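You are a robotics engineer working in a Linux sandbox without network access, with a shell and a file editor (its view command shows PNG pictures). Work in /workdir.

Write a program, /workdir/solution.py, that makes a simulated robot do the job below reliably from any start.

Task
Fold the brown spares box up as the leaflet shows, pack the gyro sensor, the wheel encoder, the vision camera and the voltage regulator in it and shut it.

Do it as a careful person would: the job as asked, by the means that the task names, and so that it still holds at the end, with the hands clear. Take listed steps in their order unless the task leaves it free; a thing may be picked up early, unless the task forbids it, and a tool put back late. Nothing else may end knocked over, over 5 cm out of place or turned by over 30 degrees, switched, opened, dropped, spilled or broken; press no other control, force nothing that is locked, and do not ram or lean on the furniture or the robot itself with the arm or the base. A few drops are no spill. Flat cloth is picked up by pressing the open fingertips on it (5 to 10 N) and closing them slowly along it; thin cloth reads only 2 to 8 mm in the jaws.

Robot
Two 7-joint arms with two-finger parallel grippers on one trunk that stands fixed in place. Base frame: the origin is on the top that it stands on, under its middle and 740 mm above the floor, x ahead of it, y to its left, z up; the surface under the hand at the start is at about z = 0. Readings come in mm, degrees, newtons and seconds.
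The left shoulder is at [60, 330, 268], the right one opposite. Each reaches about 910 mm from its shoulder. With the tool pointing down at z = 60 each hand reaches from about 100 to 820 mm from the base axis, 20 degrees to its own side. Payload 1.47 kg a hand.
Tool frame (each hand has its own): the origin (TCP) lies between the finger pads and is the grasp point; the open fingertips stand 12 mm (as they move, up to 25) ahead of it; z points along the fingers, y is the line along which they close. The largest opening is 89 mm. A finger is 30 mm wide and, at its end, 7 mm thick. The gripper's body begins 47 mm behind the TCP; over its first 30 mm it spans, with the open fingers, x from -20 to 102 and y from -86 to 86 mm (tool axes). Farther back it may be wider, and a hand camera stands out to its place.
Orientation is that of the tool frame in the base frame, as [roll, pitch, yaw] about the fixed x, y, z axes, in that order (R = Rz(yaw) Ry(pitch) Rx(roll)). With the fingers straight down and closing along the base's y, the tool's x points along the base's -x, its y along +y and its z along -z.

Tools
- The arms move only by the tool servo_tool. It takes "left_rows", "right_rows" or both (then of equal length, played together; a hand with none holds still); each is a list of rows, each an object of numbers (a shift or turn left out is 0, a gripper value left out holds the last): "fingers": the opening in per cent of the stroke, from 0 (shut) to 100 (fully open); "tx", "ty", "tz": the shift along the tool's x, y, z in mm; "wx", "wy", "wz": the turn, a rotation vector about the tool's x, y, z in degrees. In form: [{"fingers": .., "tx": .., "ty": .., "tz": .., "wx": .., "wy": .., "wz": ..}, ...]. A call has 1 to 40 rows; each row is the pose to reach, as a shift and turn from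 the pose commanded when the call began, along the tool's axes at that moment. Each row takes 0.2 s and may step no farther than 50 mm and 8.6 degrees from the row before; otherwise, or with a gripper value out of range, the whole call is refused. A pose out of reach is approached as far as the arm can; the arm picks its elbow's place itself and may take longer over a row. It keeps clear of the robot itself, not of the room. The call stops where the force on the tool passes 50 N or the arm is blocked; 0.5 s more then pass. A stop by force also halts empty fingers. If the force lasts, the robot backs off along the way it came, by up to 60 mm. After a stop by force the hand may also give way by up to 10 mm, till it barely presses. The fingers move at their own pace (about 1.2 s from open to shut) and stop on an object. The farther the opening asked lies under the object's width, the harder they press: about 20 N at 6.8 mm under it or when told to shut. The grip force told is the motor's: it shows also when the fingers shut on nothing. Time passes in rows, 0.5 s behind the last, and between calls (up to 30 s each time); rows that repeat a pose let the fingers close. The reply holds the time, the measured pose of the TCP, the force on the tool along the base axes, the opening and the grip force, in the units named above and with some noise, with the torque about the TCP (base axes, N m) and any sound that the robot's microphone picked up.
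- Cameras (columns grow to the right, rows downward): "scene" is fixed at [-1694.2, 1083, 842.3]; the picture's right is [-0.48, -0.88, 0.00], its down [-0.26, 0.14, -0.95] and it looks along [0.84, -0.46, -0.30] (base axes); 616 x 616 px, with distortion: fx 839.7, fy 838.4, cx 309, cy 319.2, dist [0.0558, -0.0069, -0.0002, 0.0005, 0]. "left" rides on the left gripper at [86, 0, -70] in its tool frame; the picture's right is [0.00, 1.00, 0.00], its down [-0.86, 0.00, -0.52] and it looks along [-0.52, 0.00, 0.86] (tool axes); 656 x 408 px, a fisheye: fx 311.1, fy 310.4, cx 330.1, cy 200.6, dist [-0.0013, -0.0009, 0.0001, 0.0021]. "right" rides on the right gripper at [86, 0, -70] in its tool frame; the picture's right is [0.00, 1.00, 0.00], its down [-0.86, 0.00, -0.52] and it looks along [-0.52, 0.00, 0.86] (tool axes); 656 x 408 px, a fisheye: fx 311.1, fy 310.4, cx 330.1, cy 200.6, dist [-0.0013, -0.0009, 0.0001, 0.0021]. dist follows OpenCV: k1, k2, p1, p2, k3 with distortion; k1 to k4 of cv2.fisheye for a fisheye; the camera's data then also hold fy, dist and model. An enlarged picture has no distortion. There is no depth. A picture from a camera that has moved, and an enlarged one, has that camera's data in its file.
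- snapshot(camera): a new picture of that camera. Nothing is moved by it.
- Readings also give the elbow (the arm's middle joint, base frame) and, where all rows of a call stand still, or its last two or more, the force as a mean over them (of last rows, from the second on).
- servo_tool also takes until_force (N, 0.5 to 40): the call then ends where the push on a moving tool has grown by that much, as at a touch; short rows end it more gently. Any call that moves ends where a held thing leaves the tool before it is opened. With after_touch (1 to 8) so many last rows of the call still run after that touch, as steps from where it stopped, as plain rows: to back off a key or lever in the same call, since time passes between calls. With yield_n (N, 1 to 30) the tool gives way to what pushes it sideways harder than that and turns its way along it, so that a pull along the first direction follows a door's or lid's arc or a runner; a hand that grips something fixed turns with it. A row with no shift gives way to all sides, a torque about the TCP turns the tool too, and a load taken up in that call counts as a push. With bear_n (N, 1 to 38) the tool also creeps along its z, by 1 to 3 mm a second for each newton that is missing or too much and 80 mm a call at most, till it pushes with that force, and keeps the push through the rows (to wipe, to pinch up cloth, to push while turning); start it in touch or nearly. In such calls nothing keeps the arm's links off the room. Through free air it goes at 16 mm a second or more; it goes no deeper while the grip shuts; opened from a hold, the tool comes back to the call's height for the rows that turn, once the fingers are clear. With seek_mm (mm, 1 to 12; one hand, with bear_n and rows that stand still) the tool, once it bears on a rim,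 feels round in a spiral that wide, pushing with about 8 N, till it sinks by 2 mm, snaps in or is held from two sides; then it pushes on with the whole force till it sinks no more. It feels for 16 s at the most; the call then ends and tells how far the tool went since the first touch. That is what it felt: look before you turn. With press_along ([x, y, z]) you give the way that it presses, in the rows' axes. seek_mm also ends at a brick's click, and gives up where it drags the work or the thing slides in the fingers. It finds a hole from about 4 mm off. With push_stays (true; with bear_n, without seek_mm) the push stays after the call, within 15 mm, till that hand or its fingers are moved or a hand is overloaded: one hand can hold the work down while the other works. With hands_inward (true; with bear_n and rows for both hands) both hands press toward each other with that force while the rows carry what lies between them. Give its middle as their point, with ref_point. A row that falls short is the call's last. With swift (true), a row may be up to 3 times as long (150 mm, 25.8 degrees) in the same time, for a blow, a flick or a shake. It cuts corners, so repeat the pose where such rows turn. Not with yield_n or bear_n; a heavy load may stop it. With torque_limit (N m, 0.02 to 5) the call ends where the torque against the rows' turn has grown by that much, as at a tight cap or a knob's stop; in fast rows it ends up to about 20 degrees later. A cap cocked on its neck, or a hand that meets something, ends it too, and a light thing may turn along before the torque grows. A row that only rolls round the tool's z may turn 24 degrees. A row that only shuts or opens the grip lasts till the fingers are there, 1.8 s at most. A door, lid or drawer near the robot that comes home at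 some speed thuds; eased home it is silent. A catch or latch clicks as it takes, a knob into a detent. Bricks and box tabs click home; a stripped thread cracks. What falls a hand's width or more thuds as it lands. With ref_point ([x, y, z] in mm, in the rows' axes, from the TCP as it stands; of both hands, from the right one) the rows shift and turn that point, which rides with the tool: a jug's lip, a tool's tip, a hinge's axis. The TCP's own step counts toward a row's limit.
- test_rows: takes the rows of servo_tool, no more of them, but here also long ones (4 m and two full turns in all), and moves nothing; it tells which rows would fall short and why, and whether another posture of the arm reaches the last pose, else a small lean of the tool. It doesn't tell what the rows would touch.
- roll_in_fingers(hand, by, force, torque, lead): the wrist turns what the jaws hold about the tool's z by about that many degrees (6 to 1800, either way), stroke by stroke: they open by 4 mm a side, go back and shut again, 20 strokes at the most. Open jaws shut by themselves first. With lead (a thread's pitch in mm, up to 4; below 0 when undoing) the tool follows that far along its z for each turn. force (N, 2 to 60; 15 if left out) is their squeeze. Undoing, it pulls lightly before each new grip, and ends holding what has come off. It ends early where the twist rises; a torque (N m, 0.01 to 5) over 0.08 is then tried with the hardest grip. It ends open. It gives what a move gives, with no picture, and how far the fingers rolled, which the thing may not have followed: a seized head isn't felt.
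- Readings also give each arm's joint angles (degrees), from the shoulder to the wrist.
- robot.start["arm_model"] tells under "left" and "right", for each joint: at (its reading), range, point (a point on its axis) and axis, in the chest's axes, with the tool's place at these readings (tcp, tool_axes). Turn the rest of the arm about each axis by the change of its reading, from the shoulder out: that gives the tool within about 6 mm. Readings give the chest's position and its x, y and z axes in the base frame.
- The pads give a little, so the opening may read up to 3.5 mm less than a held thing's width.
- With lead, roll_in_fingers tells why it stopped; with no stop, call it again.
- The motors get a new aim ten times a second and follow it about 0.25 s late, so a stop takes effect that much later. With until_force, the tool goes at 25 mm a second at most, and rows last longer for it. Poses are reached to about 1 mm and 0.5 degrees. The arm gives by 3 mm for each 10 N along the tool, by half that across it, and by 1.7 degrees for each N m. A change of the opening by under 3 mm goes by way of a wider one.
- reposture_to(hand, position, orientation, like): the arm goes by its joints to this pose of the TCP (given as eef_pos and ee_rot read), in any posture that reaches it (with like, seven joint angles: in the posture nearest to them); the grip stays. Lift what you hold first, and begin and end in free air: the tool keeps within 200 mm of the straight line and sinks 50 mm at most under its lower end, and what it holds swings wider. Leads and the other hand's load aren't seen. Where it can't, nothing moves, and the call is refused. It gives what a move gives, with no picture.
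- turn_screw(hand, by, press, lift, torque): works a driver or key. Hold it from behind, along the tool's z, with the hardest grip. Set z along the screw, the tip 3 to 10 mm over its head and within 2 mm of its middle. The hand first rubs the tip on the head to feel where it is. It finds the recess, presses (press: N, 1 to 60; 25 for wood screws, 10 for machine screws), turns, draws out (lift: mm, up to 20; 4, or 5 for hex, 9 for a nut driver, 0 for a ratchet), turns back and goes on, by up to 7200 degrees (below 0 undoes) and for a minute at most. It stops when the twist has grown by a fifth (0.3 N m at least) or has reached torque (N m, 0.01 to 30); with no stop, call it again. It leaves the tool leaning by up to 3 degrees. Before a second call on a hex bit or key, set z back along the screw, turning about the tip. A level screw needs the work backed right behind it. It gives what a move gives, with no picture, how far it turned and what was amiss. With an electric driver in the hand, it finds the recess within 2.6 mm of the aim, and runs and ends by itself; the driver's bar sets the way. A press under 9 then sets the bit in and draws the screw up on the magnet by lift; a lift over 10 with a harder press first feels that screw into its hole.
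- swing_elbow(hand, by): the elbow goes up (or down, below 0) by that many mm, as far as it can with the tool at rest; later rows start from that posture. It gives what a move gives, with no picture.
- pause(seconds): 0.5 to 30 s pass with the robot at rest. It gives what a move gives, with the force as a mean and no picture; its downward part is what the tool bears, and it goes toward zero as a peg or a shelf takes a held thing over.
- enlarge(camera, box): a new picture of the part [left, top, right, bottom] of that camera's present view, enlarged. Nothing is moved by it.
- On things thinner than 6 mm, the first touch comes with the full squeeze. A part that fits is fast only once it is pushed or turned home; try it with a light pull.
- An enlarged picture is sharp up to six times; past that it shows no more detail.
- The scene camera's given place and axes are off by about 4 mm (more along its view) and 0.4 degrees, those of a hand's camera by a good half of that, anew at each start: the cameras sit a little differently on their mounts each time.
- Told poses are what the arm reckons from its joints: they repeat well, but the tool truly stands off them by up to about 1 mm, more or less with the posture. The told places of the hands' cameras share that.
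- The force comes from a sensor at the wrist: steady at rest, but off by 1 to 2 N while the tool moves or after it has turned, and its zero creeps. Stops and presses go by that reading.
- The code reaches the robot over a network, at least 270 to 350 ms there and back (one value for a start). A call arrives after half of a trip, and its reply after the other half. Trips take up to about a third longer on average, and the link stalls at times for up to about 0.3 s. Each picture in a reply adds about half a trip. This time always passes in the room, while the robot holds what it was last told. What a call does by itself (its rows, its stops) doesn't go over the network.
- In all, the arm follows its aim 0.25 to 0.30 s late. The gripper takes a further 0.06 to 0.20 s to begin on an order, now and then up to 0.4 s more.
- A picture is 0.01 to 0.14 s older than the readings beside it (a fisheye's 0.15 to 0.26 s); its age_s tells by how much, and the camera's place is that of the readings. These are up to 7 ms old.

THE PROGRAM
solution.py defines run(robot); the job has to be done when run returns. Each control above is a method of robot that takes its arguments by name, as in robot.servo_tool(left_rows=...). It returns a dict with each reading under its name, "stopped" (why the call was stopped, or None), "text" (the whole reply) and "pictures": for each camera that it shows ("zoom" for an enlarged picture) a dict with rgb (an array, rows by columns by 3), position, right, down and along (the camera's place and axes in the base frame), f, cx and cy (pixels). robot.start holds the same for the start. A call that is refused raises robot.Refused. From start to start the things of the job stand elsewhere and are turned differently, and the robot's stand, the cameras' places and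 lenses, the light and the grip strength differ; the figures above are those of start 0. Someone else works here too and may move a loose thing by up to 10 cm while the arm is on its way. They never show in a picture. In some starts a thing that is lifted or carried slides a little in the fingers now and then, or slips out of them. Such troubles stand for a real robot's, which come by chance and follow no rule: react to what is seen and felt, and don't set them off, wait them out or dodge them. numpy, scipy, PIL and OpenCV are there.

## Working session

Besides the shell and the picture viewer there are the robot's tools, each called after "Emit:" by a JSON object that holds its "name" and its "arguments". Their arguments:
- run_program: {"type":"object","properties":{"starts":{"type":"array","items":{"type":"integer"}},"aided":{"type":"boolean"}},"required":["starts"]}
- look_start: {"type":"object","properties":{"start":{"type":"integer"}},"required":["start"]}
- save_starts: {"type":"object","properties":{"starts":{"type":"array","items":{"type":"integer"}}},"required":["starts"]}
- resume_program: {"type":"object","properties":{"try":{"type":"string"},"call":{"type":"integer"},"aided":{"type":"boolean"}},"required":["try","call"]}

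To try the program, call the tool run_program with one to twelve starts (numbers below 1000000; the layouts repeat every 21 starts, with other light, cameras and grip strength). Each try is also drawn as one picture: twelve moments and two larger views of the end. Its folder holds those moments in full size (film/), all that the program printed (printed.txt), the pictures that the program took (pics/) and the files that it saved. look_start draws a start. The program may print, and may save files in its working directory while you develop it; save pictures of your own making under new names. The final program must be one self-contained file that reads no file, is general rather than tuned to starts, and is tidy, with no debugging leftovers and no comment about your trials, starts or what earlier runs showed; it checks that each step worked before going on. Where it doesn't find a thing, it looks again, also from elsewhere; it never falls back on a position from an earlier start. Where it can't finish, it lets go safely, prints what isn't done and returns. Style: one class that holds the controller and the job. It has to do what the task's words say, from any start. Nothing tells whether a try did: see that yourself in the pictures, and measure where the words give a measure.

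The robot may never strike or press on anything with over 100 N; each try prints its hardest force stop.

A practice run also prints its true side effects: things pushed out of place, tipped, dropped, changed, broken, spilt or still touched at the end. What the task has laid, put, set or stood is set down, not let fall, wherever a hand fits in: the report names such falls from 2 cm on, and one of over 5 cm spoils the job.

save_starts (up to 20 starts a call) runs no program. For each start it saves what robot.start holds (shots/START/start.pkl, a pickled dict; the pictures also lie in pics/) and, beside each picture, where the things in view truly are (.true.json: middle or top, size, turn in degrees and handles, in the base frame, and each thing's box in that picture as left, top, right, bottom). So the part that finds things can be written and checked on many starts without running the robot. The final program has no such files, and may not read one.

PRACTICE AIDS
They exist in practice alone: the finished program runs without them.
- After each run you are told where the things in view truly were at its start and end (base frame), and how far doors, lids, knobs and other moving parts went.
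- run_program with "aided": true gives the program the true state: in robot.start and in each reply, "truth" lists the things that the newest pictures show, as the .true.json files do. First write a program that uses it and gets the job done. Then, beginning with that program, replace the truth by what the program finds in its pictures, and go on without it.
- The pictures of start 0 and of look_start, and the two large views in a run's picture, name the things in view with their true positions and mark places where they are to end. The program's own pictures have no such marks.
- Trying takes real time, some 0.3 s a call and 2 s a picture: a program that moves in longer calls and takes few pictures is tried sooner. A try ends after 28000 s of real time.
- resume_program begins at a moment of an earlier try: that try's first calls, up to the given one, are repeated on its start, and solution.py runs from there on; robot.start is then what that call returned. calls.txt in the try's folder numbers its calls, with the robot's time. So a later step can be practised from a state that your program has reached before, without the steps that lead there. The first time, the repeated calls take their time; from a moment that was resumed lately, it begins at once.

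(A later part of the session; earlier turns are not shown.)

```bash
cd /workdir; cat dev/base.py; echo ------; diff dev/base.py solution.py | head -120
```

```text
import numpy as np, json, pickle
from scipy.spatial.transform import Rotation as Rot, Slerp
from PIL import Image
np.set_printoptions(precision=1,suppress=True,linewidth=200)
def unit(v):
    v=np.asarray(v,float); return v/np.linalg.norm(v)
def frame(z,x):
    z=unit(z); x=np.asarray(x,float); x=unit(x-z*(x@z)); return np.column_stack([x,np.cross(z,x),z])
def rot(axis,deg): return Rot.from_rotvec(unit(axis)*np.radians(deg)).as_matrix()
class Dev:
    def __init__(s,robot):
        s.r=robot; s.last=robot.start; s.cmd={h:s.pose(h) for h in('left','right')}; s.n=0; s.seen={}; s.tol=22
    def pose(s,h):
        return np.array(s.last[h+'_eef_pos'],float),Rot.from_euler('xyz',s.last[h+'_ee_rot'],degrees=True).as_matrix()
    def show(s,tag=''):
        r=s.last
        x=[l for l in r['text'].split('\n') if not l.startswith(('left_','right_','chest','time','stopped','left joints','right joints'))]
        if (r['stopped'] and 'as was asked' not in r['stopped']) or x: print(tag,'t=%.1f'%r['time'],(r['stopped'] or '')[:110],x)
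    def hand(s,h):
        r=s.last
        p,R=s.pose(h)
        if not hasattr(s,'c'): s.setbox([0,0],0)
        print(' %.0f'%r['time'],h[0],'tip',s.Rb.T@(p+25*R[:,2]-s.c),'F',s.Rb.T@r[h+'_wrist_force'],'w',r[h+'_gripper_width'],'q',','.join('%d'%v for v in r[h+'_joint angles']))
    def path(s,left=None,right=None,mm=30,deg=8,quiet=False,**kw):
        "each: list of (p,R,fingers) waypoints; None keeps"
        W={h:w for h,w in(('left',left),('right',right)) if w}
        n=max(len(w) for w in W.values()); seq={h:[] for h in W}; cur={h:s.cmd[h] for h in W}
        for i in range(n):
            k=1; tg={}
            for h,w in W.items():
                p,R,f=w[i] if i<len(w) else (None,None,None)
                p=cur[h][0] if p is None else np.asarray(p,float); R=cur[h][1] if R is None else R
                rv=Rot.from_matrix(cur[h][1].T@R).as_rotvec(); tg[h]=(p,R,f,rv)
                k=max(k,int(np.ceil(np.linalg.norm(p-cur[h][0])/mm)),int(np.ceil(np.degrees(np.linalg.norm(rv))/deg)))
            for h in W:
                p,R,f,rv=tg[h]
                for j in range(1,k+1):
                    seq[h].append((cur[h][0]+(p-cur[h][0])*j/k,cur[h][1]@Rot.from_rotvec(rv*j/k).as_matrix(),f))
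                cur[h]=(p,R)
        N=len(next(iter(seq.values())))
        for a in range(0,N,40):
            args={}
            for h in W:
                p0,R0=s.cmd[h]; rows=[]
                for p,R,f in seq[h][a:a+40]:
                    t=R0.T@(p-p0); w=Rot.from_matrix(R0.T@R).as_rotvec(degrees=True)
                    row=dict(zip(('tx','ty','tz','wx','wy','wz'),map(float,[*t,*w])))
                    if f is not None: row['fingers']=float(np.clip(f/89*100,0,100))
                    rows.append(row)
                args[h+'_rows']=rows
            s.last=s.r.servo_tool(**args,**kw)
            for h in W:
                s.cmd[h]=seq[h][a:a+40][-1][:2]
                e=np.linalg.norm(s.pose(h)[0]-s.cmd[h][0])
                if not kw and not s.last['stopped'] and s.tol<50: open('comp.jsonl','a').write(json.dumps([h,list(s.last[h+'_joint angles']),list(s.pose(h)[0]-s.cmd[h][0]),list(Rot.from_matrix(s.pose(h)[1]@s.cmd[h][1].T).as_rotvec()),list(s.last[h+'_wrist_force']),list(s.last[h+'_wrist_torque'])])+'\n')
                if s.last['stopped'] or e>s.tol:
                    s.cmd[h]=s.pose(h)
                    if not s.last['stopped'] or 'limit' in s.last['stopped']: s.show('FAIL'); s.hand('left'); s.hand('right'); raise Exception('%s off by %.1f'%(h,e))
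            if s.last['stopped'] and 'held thing' in s.last['stopped']:
                k=a+int(s.last['stopped'].split()[3])-1
                return s.path(**{h:seq[h][k:] for h in W},mm=max(mm,20),deg=deg,quiet=quiet,**kw)
            if s.last['stopped'] or e>s.tol: break
        if not quiet:
            s.show('path')
            for h in W: s.hand(h)
        return s.last
    def repost(s,h,p,R,like=None):
        kw={} if like is None else {'like':[float(v) for v in like]}
        s.last=s.r.reposture_to(hand=h,position=[float(v) for v in p],orientation=Rot.from_matrix(R).as_euler('xyz',degrees=True).tolist(),**kw)
        s.cmd[h]=s.pose(h); s.show('repost')
    def save(s,p,name):
        Image.fromarray(p['rgb']).save(name+'.png'); pickle.dump(p,open(name+'.pkl','wb'))
    def snap(s,cam,name):
        r=s.r.snapshot(camera=cam); s.save(r["pictures"][cam],name); s.brief(r,name); return r
    def zoom(s,cam,box,name):
        r=s.r.enlarge(camera=cam,box=[int(v) for v in box]); s.save(r['pictures']['zoom'],name); return r
    def zoom_at(s,P,rad,name):
        c=s.scene; d=np.asarray(P,float)-c['position']; z=d@c['along']
        u=c['cx']+c['f']*(d@c['right'])/z; v=c['cy']+c['f']*(d@c['down'])/z; w=min(c['f']*rad/z,300)
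        u=np.clip(u,w,615-w); v=np.clip(v,w,615-w)
        r=s.zoom('scene',[u-w,v-w,u+w,v+w],name); s.truth(r); return r
    def truth(s,r):
        for t in r.get('truth') or []:
            n=t['name']
            if n.startswith('brown') and 'inside' not in n:
                print('      T',n[17:] or 'box',t['centre'],t.get('now',''),t.get('yaw',''),t.get('tilt',''))
    def setbox(s,c,yaw):
        s.c=np.array([c[0],c[1],0.]); s.Rb=rot([0,0,1],yaw)
        if s.Rb[0,0]<0: s.Rb[:,0]*=-1
    def B(s,u,v,z): return s.c+s.Rb@np.array([u,v,z],float)
    def tip(s,p,z,x,f=None,ahead=25):
        R=frame(s.Rb@np.array(z,float),s.Rb@np.array(x,float)); return (s.B(*p)-R[:,2]*ahead,R,f)
    def look(s,name,at=(0,0,30),rad=200):
        if not hasattr(s,'scene'): s.scene=s.r.snapshot(camera='scene')['pictures']['scene']
        t=s.truth; s.truth=lambda r:None
        r=s.zoom_at(s.B(*at),rad,name); s.truth=t; s.brief(r,name); return r
    def brief(s,r,name=''):
        o=[]
        for t in r.get('truth') or []:
            n=t['name']
            if n=='brown spares box': o.insert(0,'box %s y%s t%s'%(t['centre'],t['yaw'],t['tilt']))
            elif 'now' in t and abs(t['now']-s.seen.get(n,0))>1.2 and s.seen.update({n:t['now']}) is None: o.append('%s=%.0f'%(''.join(w[0] for w in n[17:].split()).upper(),t['now']))
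        print('  T',name,' '.join(o))
    def track(s,name,at=(0,0,30),rad=200):
        r=s.look(name,at,rad)
        for t in r['truth']:
            if t['name']=='brown spares box': c,y=t['centre'],t['yaw']
        s.setbox(c,y)
    def rel(s,h,dp,f=None):
        p,R=s.cmd[h]; return (p+s.Rb@np.array(dp,float),R,f)
    def go(s,h,w):
        q,ok=home(h,w[0],w[1]); s.repost(h,w[0],w[1],q)
    def hold(s,h,p,z,x,n=28):
        p=np.array(p,float)
        s.path(**{h:[s.tip(p+[0,0,70],z,x,0),s.tip(p+[0,0,3],z,x,0)]},quiet=True)
        s.path(**{h:H},bear_n=10,push_stays=True,quiet=True); s.cmd[h]=s.pose(h)
        back=s.Rb.T@unit(np.r_[np.array([60,330 if h=='left' else -330])-s.cmd[h][0][:2],0])
        s.path(**{h:[s.rel(h,back*7)]+H},mm=2,bear_n=n,push_stays=True); s.cmd[h]=s.pose(h)
    def up(s,h,z=90):
        back=s.Rb.T@unit(np.r_[np.array([60,330 if h=='left' else -330])-s.cmd[h][0][:2],0]); s.tol=99
        s.path(**{h:[s.rel(h,-back*9+[0,0,20]),s.rel(h,-back*9+[0,0,40])]},quiet=True); s.tol=22; s.cmd[h]=s.pose(h)
        p,R=s.cmd[h]; s.path(**{h:[([p[0],p[1],z+25],R,None)]},quiet=True)
    def pad(s,p,z,x,f,out):
        w=s.tip(p,z,x,f,ahead(f)); y=w[1][:,1]; y=y*np.sign(y@(s.Rb@out)); return (w[0]-y*f/2,w[1],f)
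    def F(s,h): return s.Rb.T@s.last[h+'_wrist_force']
    def padat(s,h,out):
        p,R=s.pose(h); w=s.last[h+'_gripper_width']; y=R[:,1]*np.sign(R[:,1]@(s.Rb@out)); return s.Rb.T@(p+ahead(w)*R[:,2]+y*w/2-s.c)
    def catch(s,h,hinge,out,L,x,to=24,rad=None):
        hinge=np.array(hinge,float); out=np.array(out,float); up=np.array([0,0,1.]); rad=rad or L
        P=lambda w,**k: s.path(**{h:w},**k)
        W=lambda r,z: s.pad(hinge+out*r+up*z,-out*.105-up,x,40,out)
        P([W(L+6,70)],quiet=True)
        for k in range(3):
            P([W(L+6,8),W(L+6,2),W(L+6,-5),W(L+6,-5),W(L+1,-5),W(L-3,-5),W(L-8,-6),W(L-13,-7),W(L-13,-7)],quiet=True)
            e=s.padat(h,out)-hinge; F=s.F(h); E=e@out
            P([W(E-12+rad*(np.cos(t)-1),rad*np.sin(t)) for t in np.radians(list(np.arange(0,to+1,6))+[to])],quiet=True)
            print('  catch edge %.1f z %.1f'%(E-L,e[2]),F,s.padat(h,out)[2].round(1),s.F(h))
            if s.F(h)@out>3: break
        else: raise Exception('no catch')
        return E+.5
    def flap(s,h,hinge,out,L,x,top=146,dbg=False,reps=4):
        hinge=np.array(hinge,float); out=np.array(out,float); up=np.array([0,0,1.]); L0=L
        P=lambda w,**k: s.path(**{h:w},**k)
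        zt=lambda t: -out*np.sin(np.radians(t))-up*np.cos(np.radians(t))
        W=lambda r,z,t,f=30: s.pad(hinge+out*r+up*z,zt(t),x,f,out)
        L=s.catch(h,hinge,out,L,x); hinge=hinge+out*(L-L0); L=L0
        if dbg: s.look('s1')
        P([W(L+5,22,15),W(L+5,2,15),W(L+5,2,15)],mm=8,quiet=True)
        if dbg: s.look('s2')
        ws=[W(L-3,2,15),W(L-8,2,15),W(L-8,2,15)]
        for a in range(14,81,6):
            t=np.radians(a); ws.append(W(L*np.cos(t)-8+4*a/80,L*np.sin(t)-4-5*a/80,15,30 if a<60 else 14))
        P(ws,mm=8)
        if dbg: s.look('s3')
        r=L-8
        def over(a,f=16):
            t=np.radians(a); return W(r*np.cos(t)+1.5*np.sin(t)+(0 if f else 6),1.5+r*np.sin(t)-1.5*np.cos(t)-(0 if f else 1.5),15,f)
        P([over(a) for a in (95,110,125,125,110,95,80,65)]+[W(45,70,15,16),W(55,70,15,0),W(55,60,15,0),W(50,36,15,0)],mm=14,quiet=True)
        cor=np.zeros(3)
        for k in range(reps):
            ws=[over(a,0) for a in np.linspace(75,top,8)]
            ws=[(p+cor*max(0,i/3-4/3),R,f) for i,(p,R,f) in enumerate(ws)]
            P(ws+H,mm=14,quiet=k<reps-1); cor=cor+(over(top,0)[0]-s.pose(h)[0])
            if k==reps-1: s.snap(h,'top')
            P(ws[::-2]+[ws[0]],mm=25,quiet=True)
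        P([W(25,70,15,0)],mm=20,quiet=True)
    def front(s,h,x,stop=9):
        hinge=np.array([0,-81.5,0]); out=np.array([0,-1.,0]); up=np.array([0,0,1.])
        P=lambda w,**k: s.path(**{h:w},**k)
        zt=lambda t: -out*np.sin(np.radians(t))-up*np.cos(np.radians(t))
        W=lambda r,z,t,f=30: s.pad(hinge+out*r+up*z,zt(t),x,f,out)
        I=lambda r,z,t,f: s.pad(hinge+out*r+up*z,zt(t),x,f,-out)
        look=lambda n: s.snap(h,n); L=99.2
        s.catch(h,hinge,out,L,x,to=48,rad=58)
        ws=[W(L+7,44,20),W(L+7,2,20),W(L+7,2,20),W(L-3,2,20),W(L-9,2,20),W(L-9,2,20)]
        def A(a):
            t=np.radians(a); r=max(72,L-9-a*.6); return W(r*np.cos(t),r*np.sin(t),20)
        P(ws+[A(a) for a in range(6,103,6)],mm=10)
        P([W(30,75,20,50),W(70,70,15,50),W(75,110,10,50),I(90,110,10,0),I(90,110,10,0),I(90,64,10,0)],mm=20,quiet=True); look('fa')
        P([I(r,z,10,0) for r,z in((58,64),(43,69),(19,75),(-9,74),(-22,68),(-31,59))],mm=10); look('fb')
        P([I(-31,59,9,f) for f in range(5,51,5)]); look('fb2')
        P([I(-38,47,10,50)],mm=4); look('fc')
        P([I(-37,40,10,44),I(-36,35,10,38),I(-33,29,10,34.5)],mm=4); look('fd')
        P([I(-29,23,8,30.5),I(-25.5,20,6,27),I(-22,17.5,4,23.5)],mm=6); look('fe')
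        P([I(-18,15.5,2,19),I(-14,14.5,0,15),I(-8.5,14,0,10),I(-4,14,0,0)]+H,mm=6); look('ff')
        P([I(-18,14,0,30)]*4+[I(-18,75,0,30)]); look('fg')
    def ear(s,h,su,sv,x,top=160,a0=-50,zt=7,nudge=False):
        z=[-su*.02,0,-1]; R=frame(z,x); r=41 if sv>0 else 47; o=np.sign(R[0,1]*su)
        C=np.array([(i*a,o*b,-c) for a,b,c in((15,0,0),(15,6,0),(8,11,10)) for i in(1,-1)])@R.T
        def W(a,zz=zt):
            t=np.radians(a); e=np.array([-su*np.sin(t),sv*np.cos(t),0]); n=np.array([su*np.cos(t),sv*np.sin(t),0])
            d=-C@n; w=np.exp((d-d.max())/1.5); c=w@C/w.sum()
            if a<30: c=C[:2][np.argmin(C[:2]@e)]
            p=(r-c@e)*e+n*(1.5-c@n)
            if a<0: p=np.array([su*(1.5-60*np.sin(t)),sv*(r+8)*(1+a/200),0])
            return s.pad(np.array([su*91.5,sv*78.4,zz])+p,z,x,22-min(a,0)*.9,np.array([su,0,0]))
        P=lambda w,**k: s.path(**{h:w},**k)
        P([W(a0,70),W(a0,70),W(a0,70)],quiet=True)
        P([W(a0)],until_force=6,mm=5,quiet=True)
        P([W(a) for a in np.linspace(a0,top,14)]+H,mm=14,quiet=True)
        P([W(a) for a in np.linspace(top,70,6)]+[W(70,70)],mm=20,quiet=True)
        if nudge:
            N=lambda u,zz: s.pad(np.array([su*u,sv*40,zz]),z,x,40,np.array([su,0,0]))
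            P([N(112,70),N(112,36),N(90,36),N(90,36),N(112,36),N(112,70)],quiet=True)
    def pinch(s,h,p,z,x):
        P=lambda w,**k: s.path(**{h:w},**k)
        W=lambda zz,f: s.tip((p[0],p[1],zz),z,x,f)
        P([W(70,36),W(70,36),W(70,36),W(20,36),W(20,0)]+H,quiet=True)
    def unpinch(s,h):
        s.path(**{h:[s.rel(h,[0,0,0],30)]+H+[s.rel(h,[0,0,60],30)]},quiet=True)
    def shift(s,h,c,yaw,x):
        P=lambda w,**k: s.path(**{h:w},**k)
        W=lambda z,f: s.tip((92.5,10,z),DOWN,x,f)
        P([W(70,24),W(70,24),W(20,24),W(20,0)]+H,quiet=True)
        s.setbox(c,yaw); P([W(20,0)],mm=10,deg=3); P([W(20,24)]+H+[W(80,24)],quiet=True)
def ahead(w): return -29.26+np.sqrt(55**2-(w/2-9)**2)
H=[(None,None,None)]*3
DOWN=[0,0,-1]
M={'left': {'at': [-96.84, -15.98, 78.4, 112.68, 16.63, 71.29, 155.72], 'range': [[-175.0, 175.0], [-116.0, 118.0], [-175.0, 175.0], [-3.0, 181.0], [-175.0, 175.0], [-95.0, 178.0], [-175.0, 175.0]], 'point': [[60.0, 330.0, 0.0], [60.0, 330.0, 0.0], [69.6, 249.9, 281.7], [119.5, 266.1, 284.6], [445.9, 389.4, 245.5], [445.9, 389.4, 245.5], [515.3, 420.7, 148.6]], 'axis': [[0.0, 0.0, -1.0], [-0.9929, -0.1192, 0.0], [-0.0328, 0.2734, -0.9613], [-0.3118, 0.911, 0.2697], [-0.8635, -0.3902, 0.3197], [-0.4123, 0.9111, -0.0015], [-0.0018, 0.0009, 1.0]], 'slides': [False, False, False, False, False, False, False], 'tcp': [515.6, 420.5, -1.2], 'tool_axes': [[-1.0, -0.0012, -0.0018], [-0.0012, 1.0, -0.0009], [0.0018, -0.0009, -1.0]]}, 'right': {'at': [26.74, 8.71, 13.86, 87.2, -2.09, 84.34, -139.33], 'range': [[-175.0, 175.0], [-116.0, 118.0], [-175.0, 175.0], [-3.0, 181.0], [-175.0, 175.0], [-95.0, 178.0], [-175.0, 175.0]], 'point': [[60.0, -330.0, 0.0], [60.0, -330.0, 0.0], [99.6, -310.0, 289.7], [139.0, -276.1, 281.9], [405.2, -51.2, 325.2], [405.2, -51.2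, 325.2], [462.8, -1.7, 228.2]], 'axis': [[0.0, 0.0, 1.0], [-0.45, 0.893, 0.0], [0.1353, 0.0682, 0.9885], [-0.6483, 0.7605, 0.0363], [0.7549, 0.6483, -0.0987], [-0.6515, 0.7586, 0.0], [0.0, -0.0001, -1.0]], 'slides': [False, False, False, False, False, False, False], 'tcp': [462.8, -1.7, 78.4], 'tool_axes': [[-1.0, 0.0002, 0.0], [0.0002, 1.0, -0.0001], [0.0, -0.0001, -1.0]]}}
for h in M: M[h]={k:np.array(v,float) for k,v in M[h].items()}
def rod(a,t):
    K=np.array([[0,-a[2],a[1]],[a[2],0,-a[0]],[-a[1],a[0],0]]); return np.eye(3)+np.sin(t)*K+(1-np.cos(t))*K@K
def fk(h,q):
    m=M[h]; R=np.eye(3); t=np.array([0,0,268.]); P=[];A=[]
    for i in range(7):
        a=m['axis'][i]; p=m['point'][i]; P.append(R@p+t); A.append(R@a)
        Ri=rod(a,np.radians(q[i]-m['at'][i])); t=t+R@(p-Ri@p); R=R@Ri
    return R@m['tcp']+t,R@m['tool_axes'].T,np.array(P),np.array(A)
def ik(h,p,R,q,n=60):
    q=np.array(q,float); rg=M[h]['range']
    for _ in range(n):
        t,Rt,P,A=fk(h,q); e=np.r_[(p-t)/300,Rot.from_matrix(R@Rt.T).as_rotvec()]
        if np.abs(e).max()<1e-3: break
        J=np.vstack([np.cross(A,t-P).T/300,A.T]); dq=np.degrees(J.T@np.linalg.solve(J@J.T+1e-3*np.eye(6),e))
        q=np.clip(q+dq*min(1,15/np.abs(dq).max()),rg[:,0],rg[:,1])
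    return q,np.abs(e).max()<3e-3
def home(h,p,R):
    y=330 if h=='left' else -330; s=-1 if h=='left' else 1
    w=p-247*R[:,2]; az=np.degrees(np.arctan2(w[1]-y,w[0]-60)); xa=np.degrees(np.arctan2(R[1,0],R[0,0]))
    return ik(h,p,R,[s*az,0,0,140,0,40,np.clip(s*((az-xa+180)%360-180),-170,170)])
S=lambda a:np.sin(np.radians(a)); C=lambda a:np.cos(np.radians(a))
def Q(a,b,r,d=0): return np.array([81.5+47*C(a)+r*C(a+b)-d*S(a+b),1.5+47*S(a)+r*S(a+b)+d*C(a+b)])
class Lid(Dev):
    def press(s,h,p,z,x,n=28):
        p=np.array(p,float); P=lambda w,**k: s.path(**{h:w},**k)
        P([s.tip(p+[0,0,70],z,x,0),s.tip(p+[0,0,4],z,x,0)],quiet=True)
        back=s.Rb.T@unit(np.r_[np.array([60,330 if h=='left' else -330])-s.cmd[h][0][:2],0])
        P([s.rel(h,[0,0,-4]),s.rel(h,back*n/5+[0,0,-4-n/3])]+H[:1],mm=4)
        P([s.rel(h,(s.F(h)-[0,0,n])*[.5,.5,.3])]+H[:1])
    def lift(s,h,u,x):
        out=np.array([0,1.,0]); P=lambda w,**k: s.path(**{h:w},**k)
        W=lambda v,z,t=0,f=40: s.pad((u,v,z),[0,-S(t),-C(t)],x,f,out)
        T=lambda t: s.tip((s.lu,-83+5*C(t)-20*S(t),5*S(t)+20*C(t)),[0,S(t),-C(t)],x,0)
        s.path(left=[T(7)],right=[W(335,80,35)])
        P([W(335,2,35),W(305,2,35)]+H,mm=10); s.path(left=[T(0)])
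        A=lambda a: W(*Q(0,a,174-a/20,-1.5),np.interp(a,[20,75],[35,0]))
        P([A(a) for a in range(5,86,5)]+[W(120,178),W(126,178,0,12)]+H+[W(126,160,0,12)],mm=20); s.look('l2',(0,100,80),250)
    def G(s,u,a,b,x,f=0,r=128): return s.tip((u,*Q(a,b,r)),[0,-C(a+b),-S(a+b)],x,f)
    def wing(s,h,su,a=50,roll=108):
        P=lambda w,**k: s.path(**{h:w},**k); v0,z0=Q(a,90-a,122)
        R=lambda ph,f=0,dz=0,r=27: s.tip((su*(86.5+r*C(ph)),v0-r*S(ph),z0+dz),DOWN,[su*C(ph),-S(ph),0],f)
        look=lambda n: s.look('w%d%s'%(su,n),(0,80,100),200)
        P([R(0,70,80),R(0,70,80,36),R(0,70,5,36),R(0,14,5,36)]+H+[R(0,14),R(0)]+H); look('a')
        P([R(p) for p in np.linspace(8,roll,14)]+H); look('b')
        P([R(p) for p in np.linspace(roll,50,8)]+[R(50,25)]+H+[R(50,25,80)],quiet=True); look('c')
    def lidflap(s,h,u,x):
        P=lambda w,**k: s.path(**{h:w},**k)
        def K(a,A,t,f=0,r=14): v,z=Q(a,A-a,153); return s.tip((u,v-r*S(t),z+r*C(t)),[0,S(t),-C(t)],x,f)
        look=lambda n: s.look('f'+n,(0,130,100),200)
        P([K(50,88,0,80,50),K(50,88,0,80),K(50,90,0,0)]+H+H); look('a')
        P([K(50-5*k,90-72*k,42*k) for k in np.linspace(0,1,14)]+H); look('b')
        P([K(45,18+42*k,42-17*k) for k in np.linspace(0,1,8)]+[K(45,60,25,50)]+H+[K(45,60,25,50,70)],quiet=True); look('c')
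------
272a273,282
> def run(robot):
>     d=s=Lid(robot); x=[1,0,0]; d.setbox([205,-168],180); d.unpinch('left'); d.lu=0; d.pinch('left',(0,-78),DOWN,x); d.setbox([207,5],180)
>     d.path(left=[d.tip((0,-78,20),DOWN,x,0)],mm=15,quiet=True); d.track('a')
>     d.lift('right',50,x); P=lambda w,**k: d.path(right=w,**k); G=lambda a,b,f=0,r=131: d.G(50,a,b,x,f,r)
>     P([G(35,55)]+H)
>     if d.last['right_gripper_width']<1: return
>     P([G(a,90-a) for a in (45,54,63,72,81,88,96)]+H,mm=8); d.look('c',(0,100,80),250)
>     P([G(a,90-a) for a in (80,65,50)]+[G(50,40,30)]+H+[G(50,40,30,202)],mm=12); d.track('d',(0,100,80),250)
>     d.wing('right',1); P([d.tip((0,100,245),DOWN,[0,-1,0],70)],quiet=True); d.wing('right',-1); P([d.tip((0,100,245),DOWN,[0,-1,0],70)],quiet=True)
>     d.lidflap('right',45,x); d.snap('left','g')
```

```bash
cd /workdir; cat dev/kin.py dev/srch.py dev/guard.py dev/cam.py dev/mont.py dev/mk.sh
```

```text
import numpy as np, pickle
from scipy.spatial.transform import Rotation as Rot
from base import frame,unit,rot
M=pickle.load(open('/workdir/shots/0/start.pkl','rb'))['arm_model']
for h in M: M[h]={k:np.array(v,float) for k,v in M[h].items()}
def rod(a,t):
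    K=np.array([[0,-a[2],a[1]],[a[2],0,-a[0]],[-a[1],a[0],0]]); return np.eye(3)+np.sin(t)*K+(1-np.cos(t))*K@K
def fk(h,q):
    m=M[h]; R=np.eye(3); t=np.array([0,0,268.]); P=[];A=[]
    for i in range(7):
        a=m['axis'][i]; p=m['point'][i]; P.append(R@p+t); A.append(R@a)
        Ri=rod(a,np.radians(q[i]-m['at'][i])); t=t+R@(p-Ri@p); R=R@Ri
    return R@m['tcp']+t,R@m['tool_axes'].T,np.array(P),np.array(A)
def ik(h,p,R,q,n=60):
    q=np.array(q,float); rg=M[h]['range']
    for _ in range(n):
        t,Rt,P,A=fk(h,q); e=np.r_[(p-t)/300,Rot.from_matrix(R@Rt.T).as_rotvec()]
        if np.abs(e).max()<1e-3: break
        J=np.vstack([np.cross(A,t-P).T/300,A.T]); dq=np.degrees(J.T@np.linalg.solve(J@J.T+1e-3*np.eye(6),e))
        q=np.clip(q+dq*min(1,15/np.abs(dq).max()),rg[:,0],rg[:,1])
    return q,np.abs(e).max()<3e-3
def follow(h,q,p,R):
    p0,R0,_,_=fk(h,q); rv=Rot.from_matrix(R0.T@R).as_rotvec(); n=int(max(np.linalg.norm(p-p0)/20,np.linalg.norm(rv)/.1))+1; Q=[]
    for i in range(1,n+1):
        q,ok=ik(h,p0+(p-p0)*i/n,R0@Rot.from_rotvec(rv*i/n).as_matrix(),q); Q.append(q)
    return Q,ok
def line(a,b,r,n): return [np.r_[a+(b-a)*t,r] for t in np.linspace(0,1,n)]
def hand_s(w=0):
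    k=36+w*.4
    S=[(0,0,-20,18),(0,k,-55,16),(0,-k,-55,16),(90,0,-78,20),(60,0,-105,12),(-52,0,-100,20),(-52,0,-115,20)]
    for z in(-80,-105,-130): S+=[(0,20,z,36),(0,-20,z,36)]
    return np.array(S,float)
def spheres(h,q,w=0):
    t,R,P,A=fk(h,q); H=hand_s(w); H[:,:3]=H[:,:3]@R.T+t
    z=R[:,2]; a5=A[4]*np.sign(A[4]@(P[4]-P[3]))
    wr=line(t-160*z,t-250*z,40,4)+line(t-247*z,P[5],40,3)+line(P[5],P[5]-a5*200,45,5)
    up=line(P[5]-a5*200,P[5]-a5*300,45,3)+line(P[3],P[2],52,2)+line(P[2],P[1],50,6)
    return H,np.array(wr),np.array(up)
MAST=np.array(line(np.array([0,0,0]),np.array([0,0,40]),50,2)+line(np.array([-100,12,97]),np.array([66,12,97]),18,9)+line(np.array([-100,-12,97]),np.array([66,-12,97]),18,9)+line(np.array([0,0,110]),np.array([-170,0,750]),18,25))
def col(h): y=330 if h=='left' else -330; return np.array(line(np.array([60,y,20]),np.array([60,y,160]),48,5)+line(np.array([60,y,220]),np.array([60,y,268]),62,2))
def gap(A,B): return (np.linalg.norm(A[:,None,:3]-B[None,:,:3],axis=2)-A[:,None,3]-B[None,:,3]).min()
def clear(h,q,w=0,lx=330):
    H,W,U=spheres(h,q,w); al=np.vstack([H,W,U]); n=np.array([-np.cos(.44),0,np.sin(.44)])
    low=al[(al[:,2]<265+al[:,3])&(al[:,1]<170)]
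    o='left' if h=='right' else 'right'
    return dict(mast=gap(al,MAST),own=gap(np.vstack([H,W]),col(h)),oth=gap(al,col(o)),leaf=((low[:,:3]-[lx,0,0])@n-low[:,3]).min() if len(low) else 999)
def fmt(c): return ' '.join('%s=%d'%kv for kv in c.items())
def home(h,p,R):
    y=330 if h=='left' else -330; s=-1 if h=='left' else 1
    w=p-247*R[:,2]; az=np.degrees(np.arctan2(w[1]-y,w[0]-60)); xa=np.degrees(np.arctan2(R[1,0],R[0,0]))
    return ik(h,p,R,[s*az,0,0,140,0,40,np.clip(s*((az-xa+180)%360-180),-170,170)])
def tip(p,z,x,a=25):
    R=frame(z,x); return np.array(p,float)-a*R[:,2],R
def both(ql,qr,wl=0,wr=0):
    A=spheres('left',ql,wl);B=spheres('right',qr,wr)
    G=np.array([[gap(a,b) for b in B] for a in A]); i=np.unravel_index(G.argmin(),G.shape)
    return '%d(%s%s)'%(G.min(),'HWU'[i[0]],'HWU'[i[1]])
from kin import *
import itertools
def boxR(yaw): return rot([0,0,1],yaw)@np.diag([1,-1,1.])
def world(st,p,z,x,a=25):
    Rb=boxR(st[2]); return tip(np.array([st[0],st[1],0])+Rb@np.array(p,float),Rb@np.array(z,float),Rb@np.array(x,float),a)
def evalp(h,st,poses,w=22):
    c={};Q=[]
    for p,z,x in poses:
        q,ok=home(h,*world(st,p,z,x))
        if not ok: return None,None
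        d=clear(h,q,w,325); d['own']-=35; d['oth']-=30; d['j']=min(178-q[3],170-abs(q[6]))*4
        for k,v in d.items(): c[k]=min(c.get(k,999),v)
        Q.append(q)
    return c,Q
def pair(Ql,Qr,wl=0,wr=0):
    return min(gap(np.vstack(spheres('left',a,wl)),np.vstack(spheres('right',b,wr))) for a in Ql for b in Qr)
def earposes(su,sv,cam,lv=0,out=125):
    z=[-su*.15,-sv*lv,-1]; return [((su*(u-11),sv*v,7),z,[0,cam,0]) for u,v in((out,135),(48,125),(42,90),(66,40))]
if __name__=='__main__':
  for su,sv in((1,-1),(1,1),(-1,-1),(-1,1)):
    print('ear',su,sv)
    for yaw in (-15,0,15):
     for x in(150,175,200,220):
      o=[]
      for y in range(-60,-241,-30):
        best=(-999,'')
        for h,cam in itertools.product(('left','right'),(1,-1)):
            c,Q=evalp(h,(x,y,yaw),earposes(su,sv,cam))
            if c: k=min(c,key=c.get); best=max(best,(c[k],h[0]+'-+'[cam>0]+k[:2]))
        o.append('%4d%-4s'%best if best[0]>0 else '   .    ')
      if any('.' not in a for a in o): print('%3d'%yaw,x,''.join(o))
from kin import *
import re
D=pickle.load(open('../runs/032_start8/guard.pkl','rb')); E=[]
for h,q,S,A,B,R,f,t in D:
    m=re.search(r'\(row (\d): ([^;]*); short by ([\d.]+) mm and ([\d.]+)',t)
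    if not m or float(m[4])>.5: continue
    k=int(m[1]); 
    if k==1: continue
    P=[S,A,B]; a,b=P[k-2],P[k-1]; L=np.linalg.norm(b-a); sh=float(m[3])
    if sh>L-3: continue
    e=b-(b-a)/L*sh
    for p in P[:k-1]+[e]: Q,ok=follow(h,q,p,R); q=Q[-1]
    E.append((m[2][-10:],h,q,f*.89,e,R))
pickle.dump(E,open('guardE.pkl','wb'))
if __name__=='__main__':
  for why,h,q,w,e,R in sorted(E,key=lambda e:e[0]):
    if 'shoulder' in why: continue
    t,R,P,A=fk(h,q); c=clear(h,q,w); c.pop('leaf')
    seg=lambda a,b:min((np.hypot(*(a+(b-a)*s)[:2]),(a+(b-a)*s)[2]) for s in np.linspace(0,1,30))
    cam=t+R@[86,0,-70]
    if 'body' in why: print(why,h[0],int(w),e.astype(int),'cam',cam.astype(int),'tool %d,%d'%seg(t,t-247*R[:,2]),'fore %d,%d'%seg(P[5],P[3]),'mast',int(c['mast']))
import numpy as np, cv2, pickle, json
from PIL import Image
def load(f):
    if f.endswith('.pkl'): return pickle.load(open(f,'rb'))
    p=json.load(open(f[:-4]+'.json'))
    p={k:(np.array(v) if isinstance(v,list) else v) for k,v in p.items()}; p['rgb']=np.array(Image.open(f).convert('RGB')); return p
def project(p,P):
    d=np.asarray(P,float)-p['position']; x,y,z=d@p['right'],d@p['down'],d@p['along']
    m=p.get('model'); k=p.get('dist')
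    if m=='fisheye':
        r=np.hypot(x,y)+1e-9; t=np.arctan2(r,z); t2=t*t; s=t*(1+t2*(k[0]+t2*(k[1]+t2*(k[2]+t2*k[3]))))/r; a,b=x*s,y*s
    else:
        a,b=x/z,y/z
        if m=='radial':
            r2=a*a+b*b; s=1+r2*(k[0]+r2*(k[1]+r2*k[4])); a,b=a*s+2*k[2]*a*b+k[3]*(r2+2*a*a),b*s+k[2]*(r2+2*b*b)+2*k[3]*a*b
    return np.stack([p['cx']+p['f']*a,p['cy']+p.get('fy',p['f'])*b],-1)
def ortho(p,c,yaw,ur,vr,z,s=2):
    u,v=np.meshgrid(np.arange(ur[0],ur[1],1/s),np.arange(vr[1],vr[0],-1/s)); a=np.radians(yaw)
    P=np.stack([c[0]+u*np.cos(a)-v*np.sin(a),c[1]+u*np.sin(a)+v*np.cos(a),0*u+z],-1)
    q=project(p,P).astype(np.float32); return cv2.remap(p['rgb'],q[...,0],q[...,1],cv2.INTER_CUBIC)
def grid(im,ur,vr,s,step=20):
    im=im.copy(); o=im.copy()
    for u in range(int(np.ceil(ur[0]/step))*step,ur[1],step):
        x=int((u-ur[0])*s); cv2.line(o,(x,0),(x,im.shape[0]),(0,0,255),1)
    for v in range(int(np.ceil(vr[0]/step))*step,vr[1],step):
        y=int((vr[1]-v)*s); cv2.line(o,(0,y),(im.shape[1],y),(0,0,255),1)
    im=cv2.addWeighted(im,.75,o,.25,0)
    for u in range(int(np.ceil(ur[0]/step))*step,ur[1],step): cv2.putText(im,str(u),(int((u-ur[0])*s)+1,12),0,.4,(255,255,0))
    for v in range(int(np.ceil(vr[0]/step))*step,vr[1],step): cv2.putText(im,str(v),(1,int((vr[1]-v)*s)-2),0,.4,(255,255,0))
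    return im
import sys,glob
from PIL import Image, ImageDraw
# usage: mont.py cols scale files...
cols=int(sys.argv[1]); sc=float(sys.argv[2]); fs=sys.argv[3:]
ims=[Image.open(f).convert('RGB') for f in fs]; ims=[i.resize((int(i.width*sc),int(i.height*sc)),Image.LANCZOS) for i in ims]
w=max(i.width for i in ims); rows=[ims[i:i+cols] for i in range(0,len(ims),cols)]; hs=[max(i.height for i in r) for r in rows]
W=Image.new('RGB',(w*cols,sum(hs))); d=ImageDraw.Draw(W); k=0
for j,r in enumerate(rows):
    for i,im in enumerate(r):
        W.paste(im,(i*w,sum(hs[:j]))); d.text((i*w+3,sum(hs[:j])+2),'/'.join(fs[k].split('/')[-2:])[:-4],fill=(255,255,0),stroke_width=1,stroke_fill=(0,0,0)); k+=1
W.save('/tmp/a.png')
#!/bin/bash
# usage: mk.sh < body   (builds an experiment as solution.py)
cat /workdir/dev/base.py - > /workdir/solution.py
```

```bash
cd /workdir; ls runs/040_start16 runs/041_start16; cat runs/040_start16/printed.txt | tail -40; tail -30 runs/041_start16/calls.txt; ls runs/041_start16/film | head -20
```

```text
runs/040_start16:
a.pkl
a.png
b.pkl
b.png
c.pkl
c.png
calls.txt
comp.jsonl
d.pkl
d.png
e.pkl
e.png
film
film.png
l0.pkl
l0.png
l00.pkl
l00.png
l1.pkl
l1.png
l2.pkl
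l2.png
pics
printed.txt
solution.py
w1a.pkl
w1a.png
w1b.pkl
w1b.png
w1c.pkl
w1c.png
w1d.pkl
w1d.png
w1e.pkl
w1e.png
w1f.pkl
w1f.png

runs/041_start16:
a.pkl
a.png
c.pkl
c.png
calls.txt
comp.jsonl
d.pkl
d.png
fa.pkl
fa.png
fb.pkl
fb.png
fc.pkl
fc.png
film
film.png
g.pkl
g.png
l2.pkl
l2.png
pics
printed.txt
solution.py
w-1a.pkl
w-1a.png
w-1b.pkl
w-1b.png
w-1c.pkl
w-1c.png
w1a.pkl
w1a.png
w1b.pkl
w1b.png
w1c.pkl
w1c.png
  T a box [203.0, 10.0, 2.0] y-180.0 t0 WT=84 IW=97 FW=90 RFE=90 LFE=90 RS=90 LS=90 RBE=87 LBE=88
 305 l tip [-29.8 -80.5  20.5] F [-0.5  0.3  0.6] w 9.7 q 68,-20,-5,175,3,19,59
 305 r tip [ 50.  317.9  91.2] F [-0.3 -0.5 -0.2] w 40.0 q -20,-37,-12,172,25,64,-43
  T l0 box [201.0, 11.0, 11.0] y-180.0 t6
 310 r tip [ 50.8 289.4  13.5] F [0.6 1.9 3.6] w 40.0 q -6,-18,-12,175,45,42,-57
  T l00 box [201.0, 11.0, 11.0] y-180.0 t6 L=-2
 312 l tip [-29.3 -78.8  20.3] F [-0.1 -0.5  0. ] w 9.7 q 65,-16,0,169,0,26,65
 315 r tip [ 50.  220.4 136.5] F [-0.6  1.3 -0.2] w 40.5 q -2,-60,18,171,34,69,-5
  T l1 box [203.0, 10.0, 4.0] y-179.0 t1 LF=3 L=25
 318 r tip [ 50.6 110.4 170.7] F [-0.5  0.9  0.1] w 40.0 q -3,-47,46,149,33,71,19
  T l2 box [202.0, 10.0, 4.0] y-180.0 t1 L=59
 321 r tip [ 51.9 123.7 131. ] F [0.5 1.  2.6] w 12.7 q -3,-46,49,155,36,64,17
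 323 r tip [ 52.3 125.6 123.3] F [1.4 0.7 2.7] w 12.7 q -3,-45,49,156,37,62,17
 326 r tip [ 49.2 128.4 129.2] F [2.  0.4 1.1] w 4.1 q -2,-46,48,156,37,64,17
 328 r tip [ 49.  115.9 160.7] F [ 2.4  2.6 -2.8] w 3.6 q -2,-47,46,151,34,69,19
  T b box [200.0, 9.0, 7.0] y180.0 t3 LF=-14 L=53
 331 r tip [ 48.7  80.9 174.7] F [ 3.   3.9 -1.6] w 3.6 q -4,-44,50,145,33,70,24
  T c box [200.0, 11.0, 6.0] y180.0 t2 L=10
 337 r tip [ 49.2 111.3 164.6] F [0.3 0.2 0.3] w 79.9 q -2,-47,46,151,34,69,19
  T d box [201.0, 10.0, 2.0] y-180.0 t1 LF=0 L=37
 349 l tip [8.9 2.3 2.2] F [-1.4 -2.8 29.7] w 0.0 q 126,4,-55,157,89,10,-14
 350 l tip [9.  2.4 2.4] F [ 1.4  0.7 24.5] w 0.0 q 126,4,-55,157,89,10,-15
  T e box [200.0, 11.0, 1.0] y-180.0 t0 IW=96 L=43
 354 r tip [112.4 111.5 159.3] F [ 1.2  0.5 -0.1] w 3.2 q -12,-35,50,144,29,62,17
  T w1a box [200.0, 11.0, 1.0] y-180.0 t0 BW=48
 360 r tip [ 74.1  88.1 160.6] F [6.2 0.7 1.1] w 3.2 q 15,-29,31,147,17,58,-84
  T w1b box [199.0, 11.0, 1.0] y180.0 t0 LLW=120 LF=-21 BW=51
 369 r tip [112.9 108.  160.4] F [ 8.4  0.8 -0.3] w 59.6 q -24,-45,58,143,40,69,64
  T w1c box [195.0, 9.0, 1.0] y177.0 t0 LLW=79 BW=48
 373 r tip [ 92.3  99.  159.8] F [2.6 0.3 0.6] w 28.4 q -9,-38,50,145,32,64,19
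  T w1d box [194.0, 9.0, 1.0] y176.0 t0 LLW=82 BW=38
 378 r tip [ 75.2 106.4 159.6] F [ 3.8  0.5 -0.1] w 12.0 q -6,-42,48,148,33,66,18
  T w1e box [194.0, 9.0, 1.0] y176.0 t0 LLW=118 LF=-8
 381 r tip [ 44.7  88.1 158.5] F [ 0.2 -0.1  0.2] w 49.6 q -2,-46,50,149,36,68,22
  T w1f box [194.0, 9.0, 1.0] y176.0 t0 LLW=68 BW=36
137 315.8 s servo_tool
138 316.9 s servo_tool
139 323.0 s servo_tool
140 323.4 s enlarge
141 325.7 s servo_tool
142 328.8 s servo_tool
143 329.1 s enlarge
144 334.1 s servo_tool
145 334.6 s enlarge
146 340.7 s servo_tool
147 341.2 s enlarge
148 346.0 s servo_tool
149 346.3 s enlarge
150 352.5 s servo_tool
151 352.9 s enlarge
152 355.5 s servo_tool
153 362.8 s servo_tool
154 363.2 s enlarge
155 368.1 s servo_tool
156 368.4 s enlarge
157 374.9 s servo_tool
158 375.2 s enlarge
159 377.9 s servo_tool
160 383.0 s servo_tool
161 383.4 s enlarge
162 388.2 s servo_tool
163 388.6 s enlarge
164 393.7 s servo_tool
165 394.1 s enlarge
166 394.9 s snapshot
00_297s.png
01_309s.png
02_309s.png
03_326s.png
04_326s.png
05_346s.png
06_346s.png
07_368s.png
08_368s.png
09_388s.png
10_388s.png
11_395s.png
```

View /workdir/start0/pics/000_scene.png

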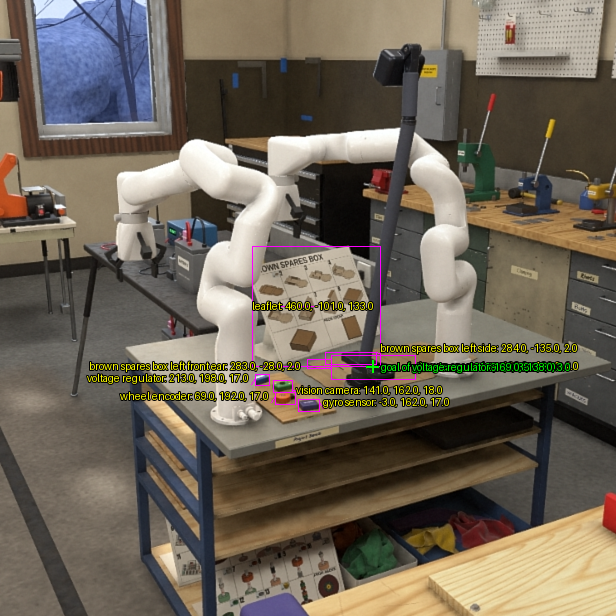

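```bash
cd /workdir; python dev/mont.py 3 0.6 runs/040_start16/{l00,l2,c,d,w1b,w1f}.png; cat runs/041_start16/printed.txt | head -20; head -140 runs/041_start16/calls.txt | tail -14; cat shots/16/pics/*scene.true.json | head -c 5000
```

```text
  T a box [207.0, 4.0, 2.0] y-180.0 t0 WT=83 IW=97 FW=90 LFE=90 RFE=90 LS=90 RS=90 LBE=88 RBE=87
 312 l tip [  1.1 -80.3  20.4] F [ 0.1 -0.2  0.2] w 9.7 q 65,-15,-8,171,4,18,52
 312 r tip [ 49.9 318.4  90.6] F [-0.4 -0.3 -0.7] w 40.0 q -20,-34,-12,170,25,64,-44
 316 r tip [ 50.8 289.4  13.5] F [0.6 2.9 4.1] w 40.0 q -7,-16,-12,174,44,43,-58
 317 l tip [  0.2 -78.7  20.2] F [ 0.4 -1.4  0.1] w 9.7 q 62,-11,-3,165,-1,26,60
 323 r tip [ 51.5 120.3 161.7] F [0.2 0.4 2.4] w 12.5 q -2,-47,44,152,33,69,17
  T l2 box [206.0, 4.0, 2.0] y-180.0 t0 LF=1 L=80
 326 r tip [ 50.8 120.8 159.2] F [-1.   1.   0.4] w 3.2 q -3,-48,45,152,34,69,17
 329 r tip [ 51.2  77.5 178.7] F [-1.1  2.9 -1.1] w 4.3 q -5,-43,49,144,33,70,22
  T c box [207.0, 4.0, 5.0] y-180.0 t2 LF=-14 L=62
 334 r tip [ 51.1 112.7 239.4] F [-0.4 -0.  -0.2] w 30.0 q -4,-49,38,141,28,81,19
  T d box [207.0, 4.0, 2.0] y-180.0 t0
 341 r tip [115.  112.1 159.4] F [-0.3 -0.   0.2] w 0.0 q -12,-33,49,144,27,62,17
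  T w1a box [207.0, 4.0, 2.0] y-180.0 t0
 346 r tip [ 79.2  86.8 159.7] F [-0.1 -0.1  0.1] w 0.0 q 13,-27,32,146,17,58,-74
  T w1b box [206.0, 4.0, 2.0] y-180.0 t0
  T w1c box [206.0, 4.0, 2.0] y-180.0 t0
 363 r tip [-112.1  111.7  158.7] F [ 0.1 -0.1  0.9] w 0.0 q 55,-55,23,163,20,71,-117
  T w-1a box [206.0, 4.0, 2.0] y-180.0 t0
 368 r tip [-77.4  85.9 159.5] F [-0.4 -0.4  0.3] w 0.0 q 24,-58,43,157,36,75,-31
127 295.1 s servo_tool
128 297.1 s reposture_to
129 297.4 s snapshot
130 298.0 s enlarge
131 301.0 s servo_tool
132 304.9 s servo_tool
133 308.3 s servo_tool
134 308.8 s snapshot
135 309.4 s enlarge
136 312.1 s servo_tool
137 315.8 s servo_tool
138 316.9 s servo_tool
139 323.0 s servo_tool
140 323.4 s enlarge
{"time_s": 0.0, "things": [{"name": "brown spares box", "centre": [165.0, -144.0, 2.0], "size": [183.0, 163.0, 3.0], "yaw": -167.0, "tilt": 0, "foot_top_z": [0.0, 3.0], "box": [271, 370, 384, 424]}, {"name": "gyro sensor", "centre": [47.0, 162.0, 17.0], "size": [44.0, 36.0, 16.0], "yaw": -100.0, "tilt": 0, "foot_top_z": [9.0, 25.0]}, {"name": "brown spares box inside", "top": [165.0, -146.0, 3.0], "size": [156.0, 126.0], "yaw": -167.0}, {"name": "wheel encoder", "centre": [119.0, 192.0, 17.0], "size": [51.0, 40.0, 16.0], "yaw": -93.0, "tilt": 0, "foot_top_z": [9.0, 25.0]}, {"name": "vision camera", "centre": [191.0, 162.0, 18.0], "size": [46.0, 34.0, 17.0], "yaw": -86.0, "tilt": 0, "foot_top_z": [9.0, 26.0], "box": [280, 323, 302, 337]}, {"name": "voltage regulator", "centre": [263.0, 198.0, 17.0], "size": [50.0, 32.0, 16.0], "yaw": -79.0, "tilt": 0, "foot_top_z": [9.0, 25.0], "box": [313, 316, 337, 331]}, {"name": "leaflet", "centre": [527.0, -124.0, 133.0], "size": [420.0, 193.0, 265.0], "yaw": -82.0, "tilt": 0, "foot_top_z": [0.0, 265.0], "box": [415, 193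, 632, 446]}, {"name": "brown spares box left front ear", "centre": [253.0, -13.0, 2.0], "handles": [[239.0, 7.0, 2.0]], "moves": "turns", "axis": [0.97, 0.22, 0.0], "pivot": [260.0, -42.0, 2.0], "now": -0.0, "shut_open": [90.0, 0.0], "box": [323, 358, 361, 371]}, {"name": "brown spares box left side", "centre": [277.0, -118.0, 2.0], "moves": "turns", "axis": [0.22, -0.97, 0.0], "pivot": [254.0, -123.0, 2.0], "now": 0.0, "shut_open": [90.0, 0.0], "box": [337, 367, 414, 407]}, {"name": "brown spares box left back ear", "centre": [301.0, -220.0, 2.0], "handles": [[296.0, -242.0, 2.0]], "moves": "turns", "axis": [-0.97, -0.22, 0.0], "pivot": [295.0, -194.0, 2.0], "now": 0.0, "shut_open": [90.0, 0.0], "box": [385, 401, 427, 422]}, {"name": "brown spares box front wall", "centre": [141.0, -41.0, 2.0], "moves": "turns", "axis": [0.97, 0.22, 0.0], "pivot": [147.0, -64.0, 2.0], "now": -0.0, "shut_open": [90.0, 0.0], "box": [270, 361, 335, 379]}, {"name": "brown spares box wall top", "centre": [135.0, -15.0, 2.0], "moves": "turns", "axis": [0.97, 0.22, 0.0], "pivot": [136.0, -19.0, 2.0], "now": -0.0, "shut_open": [90.0, 0.0], "box": [270, 361, 321, 369]}, {"name": "brown spares box inner wall", "centre": [129.0, 11.0, 2.0], "handles": [[126.0, 25.0, 2.0]], "moves": "turns", "axis": [0.97, 0.22, 0.0], "pivot": [135.0, -12.0, 2.0], "now": 0.0, "shut_open": [90.0, 0.0], "box": [270, 353, 321, 367]}, {"name": "spares board", "centre": [155.0, 180.0, 5.0], "size": [150.0, 300.0, 9.0], "yaw": -90.0, "tilt": 0, "foot_top_z": [0.0, 9.0], "box": [269, 319, 357, 347]}]}
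```

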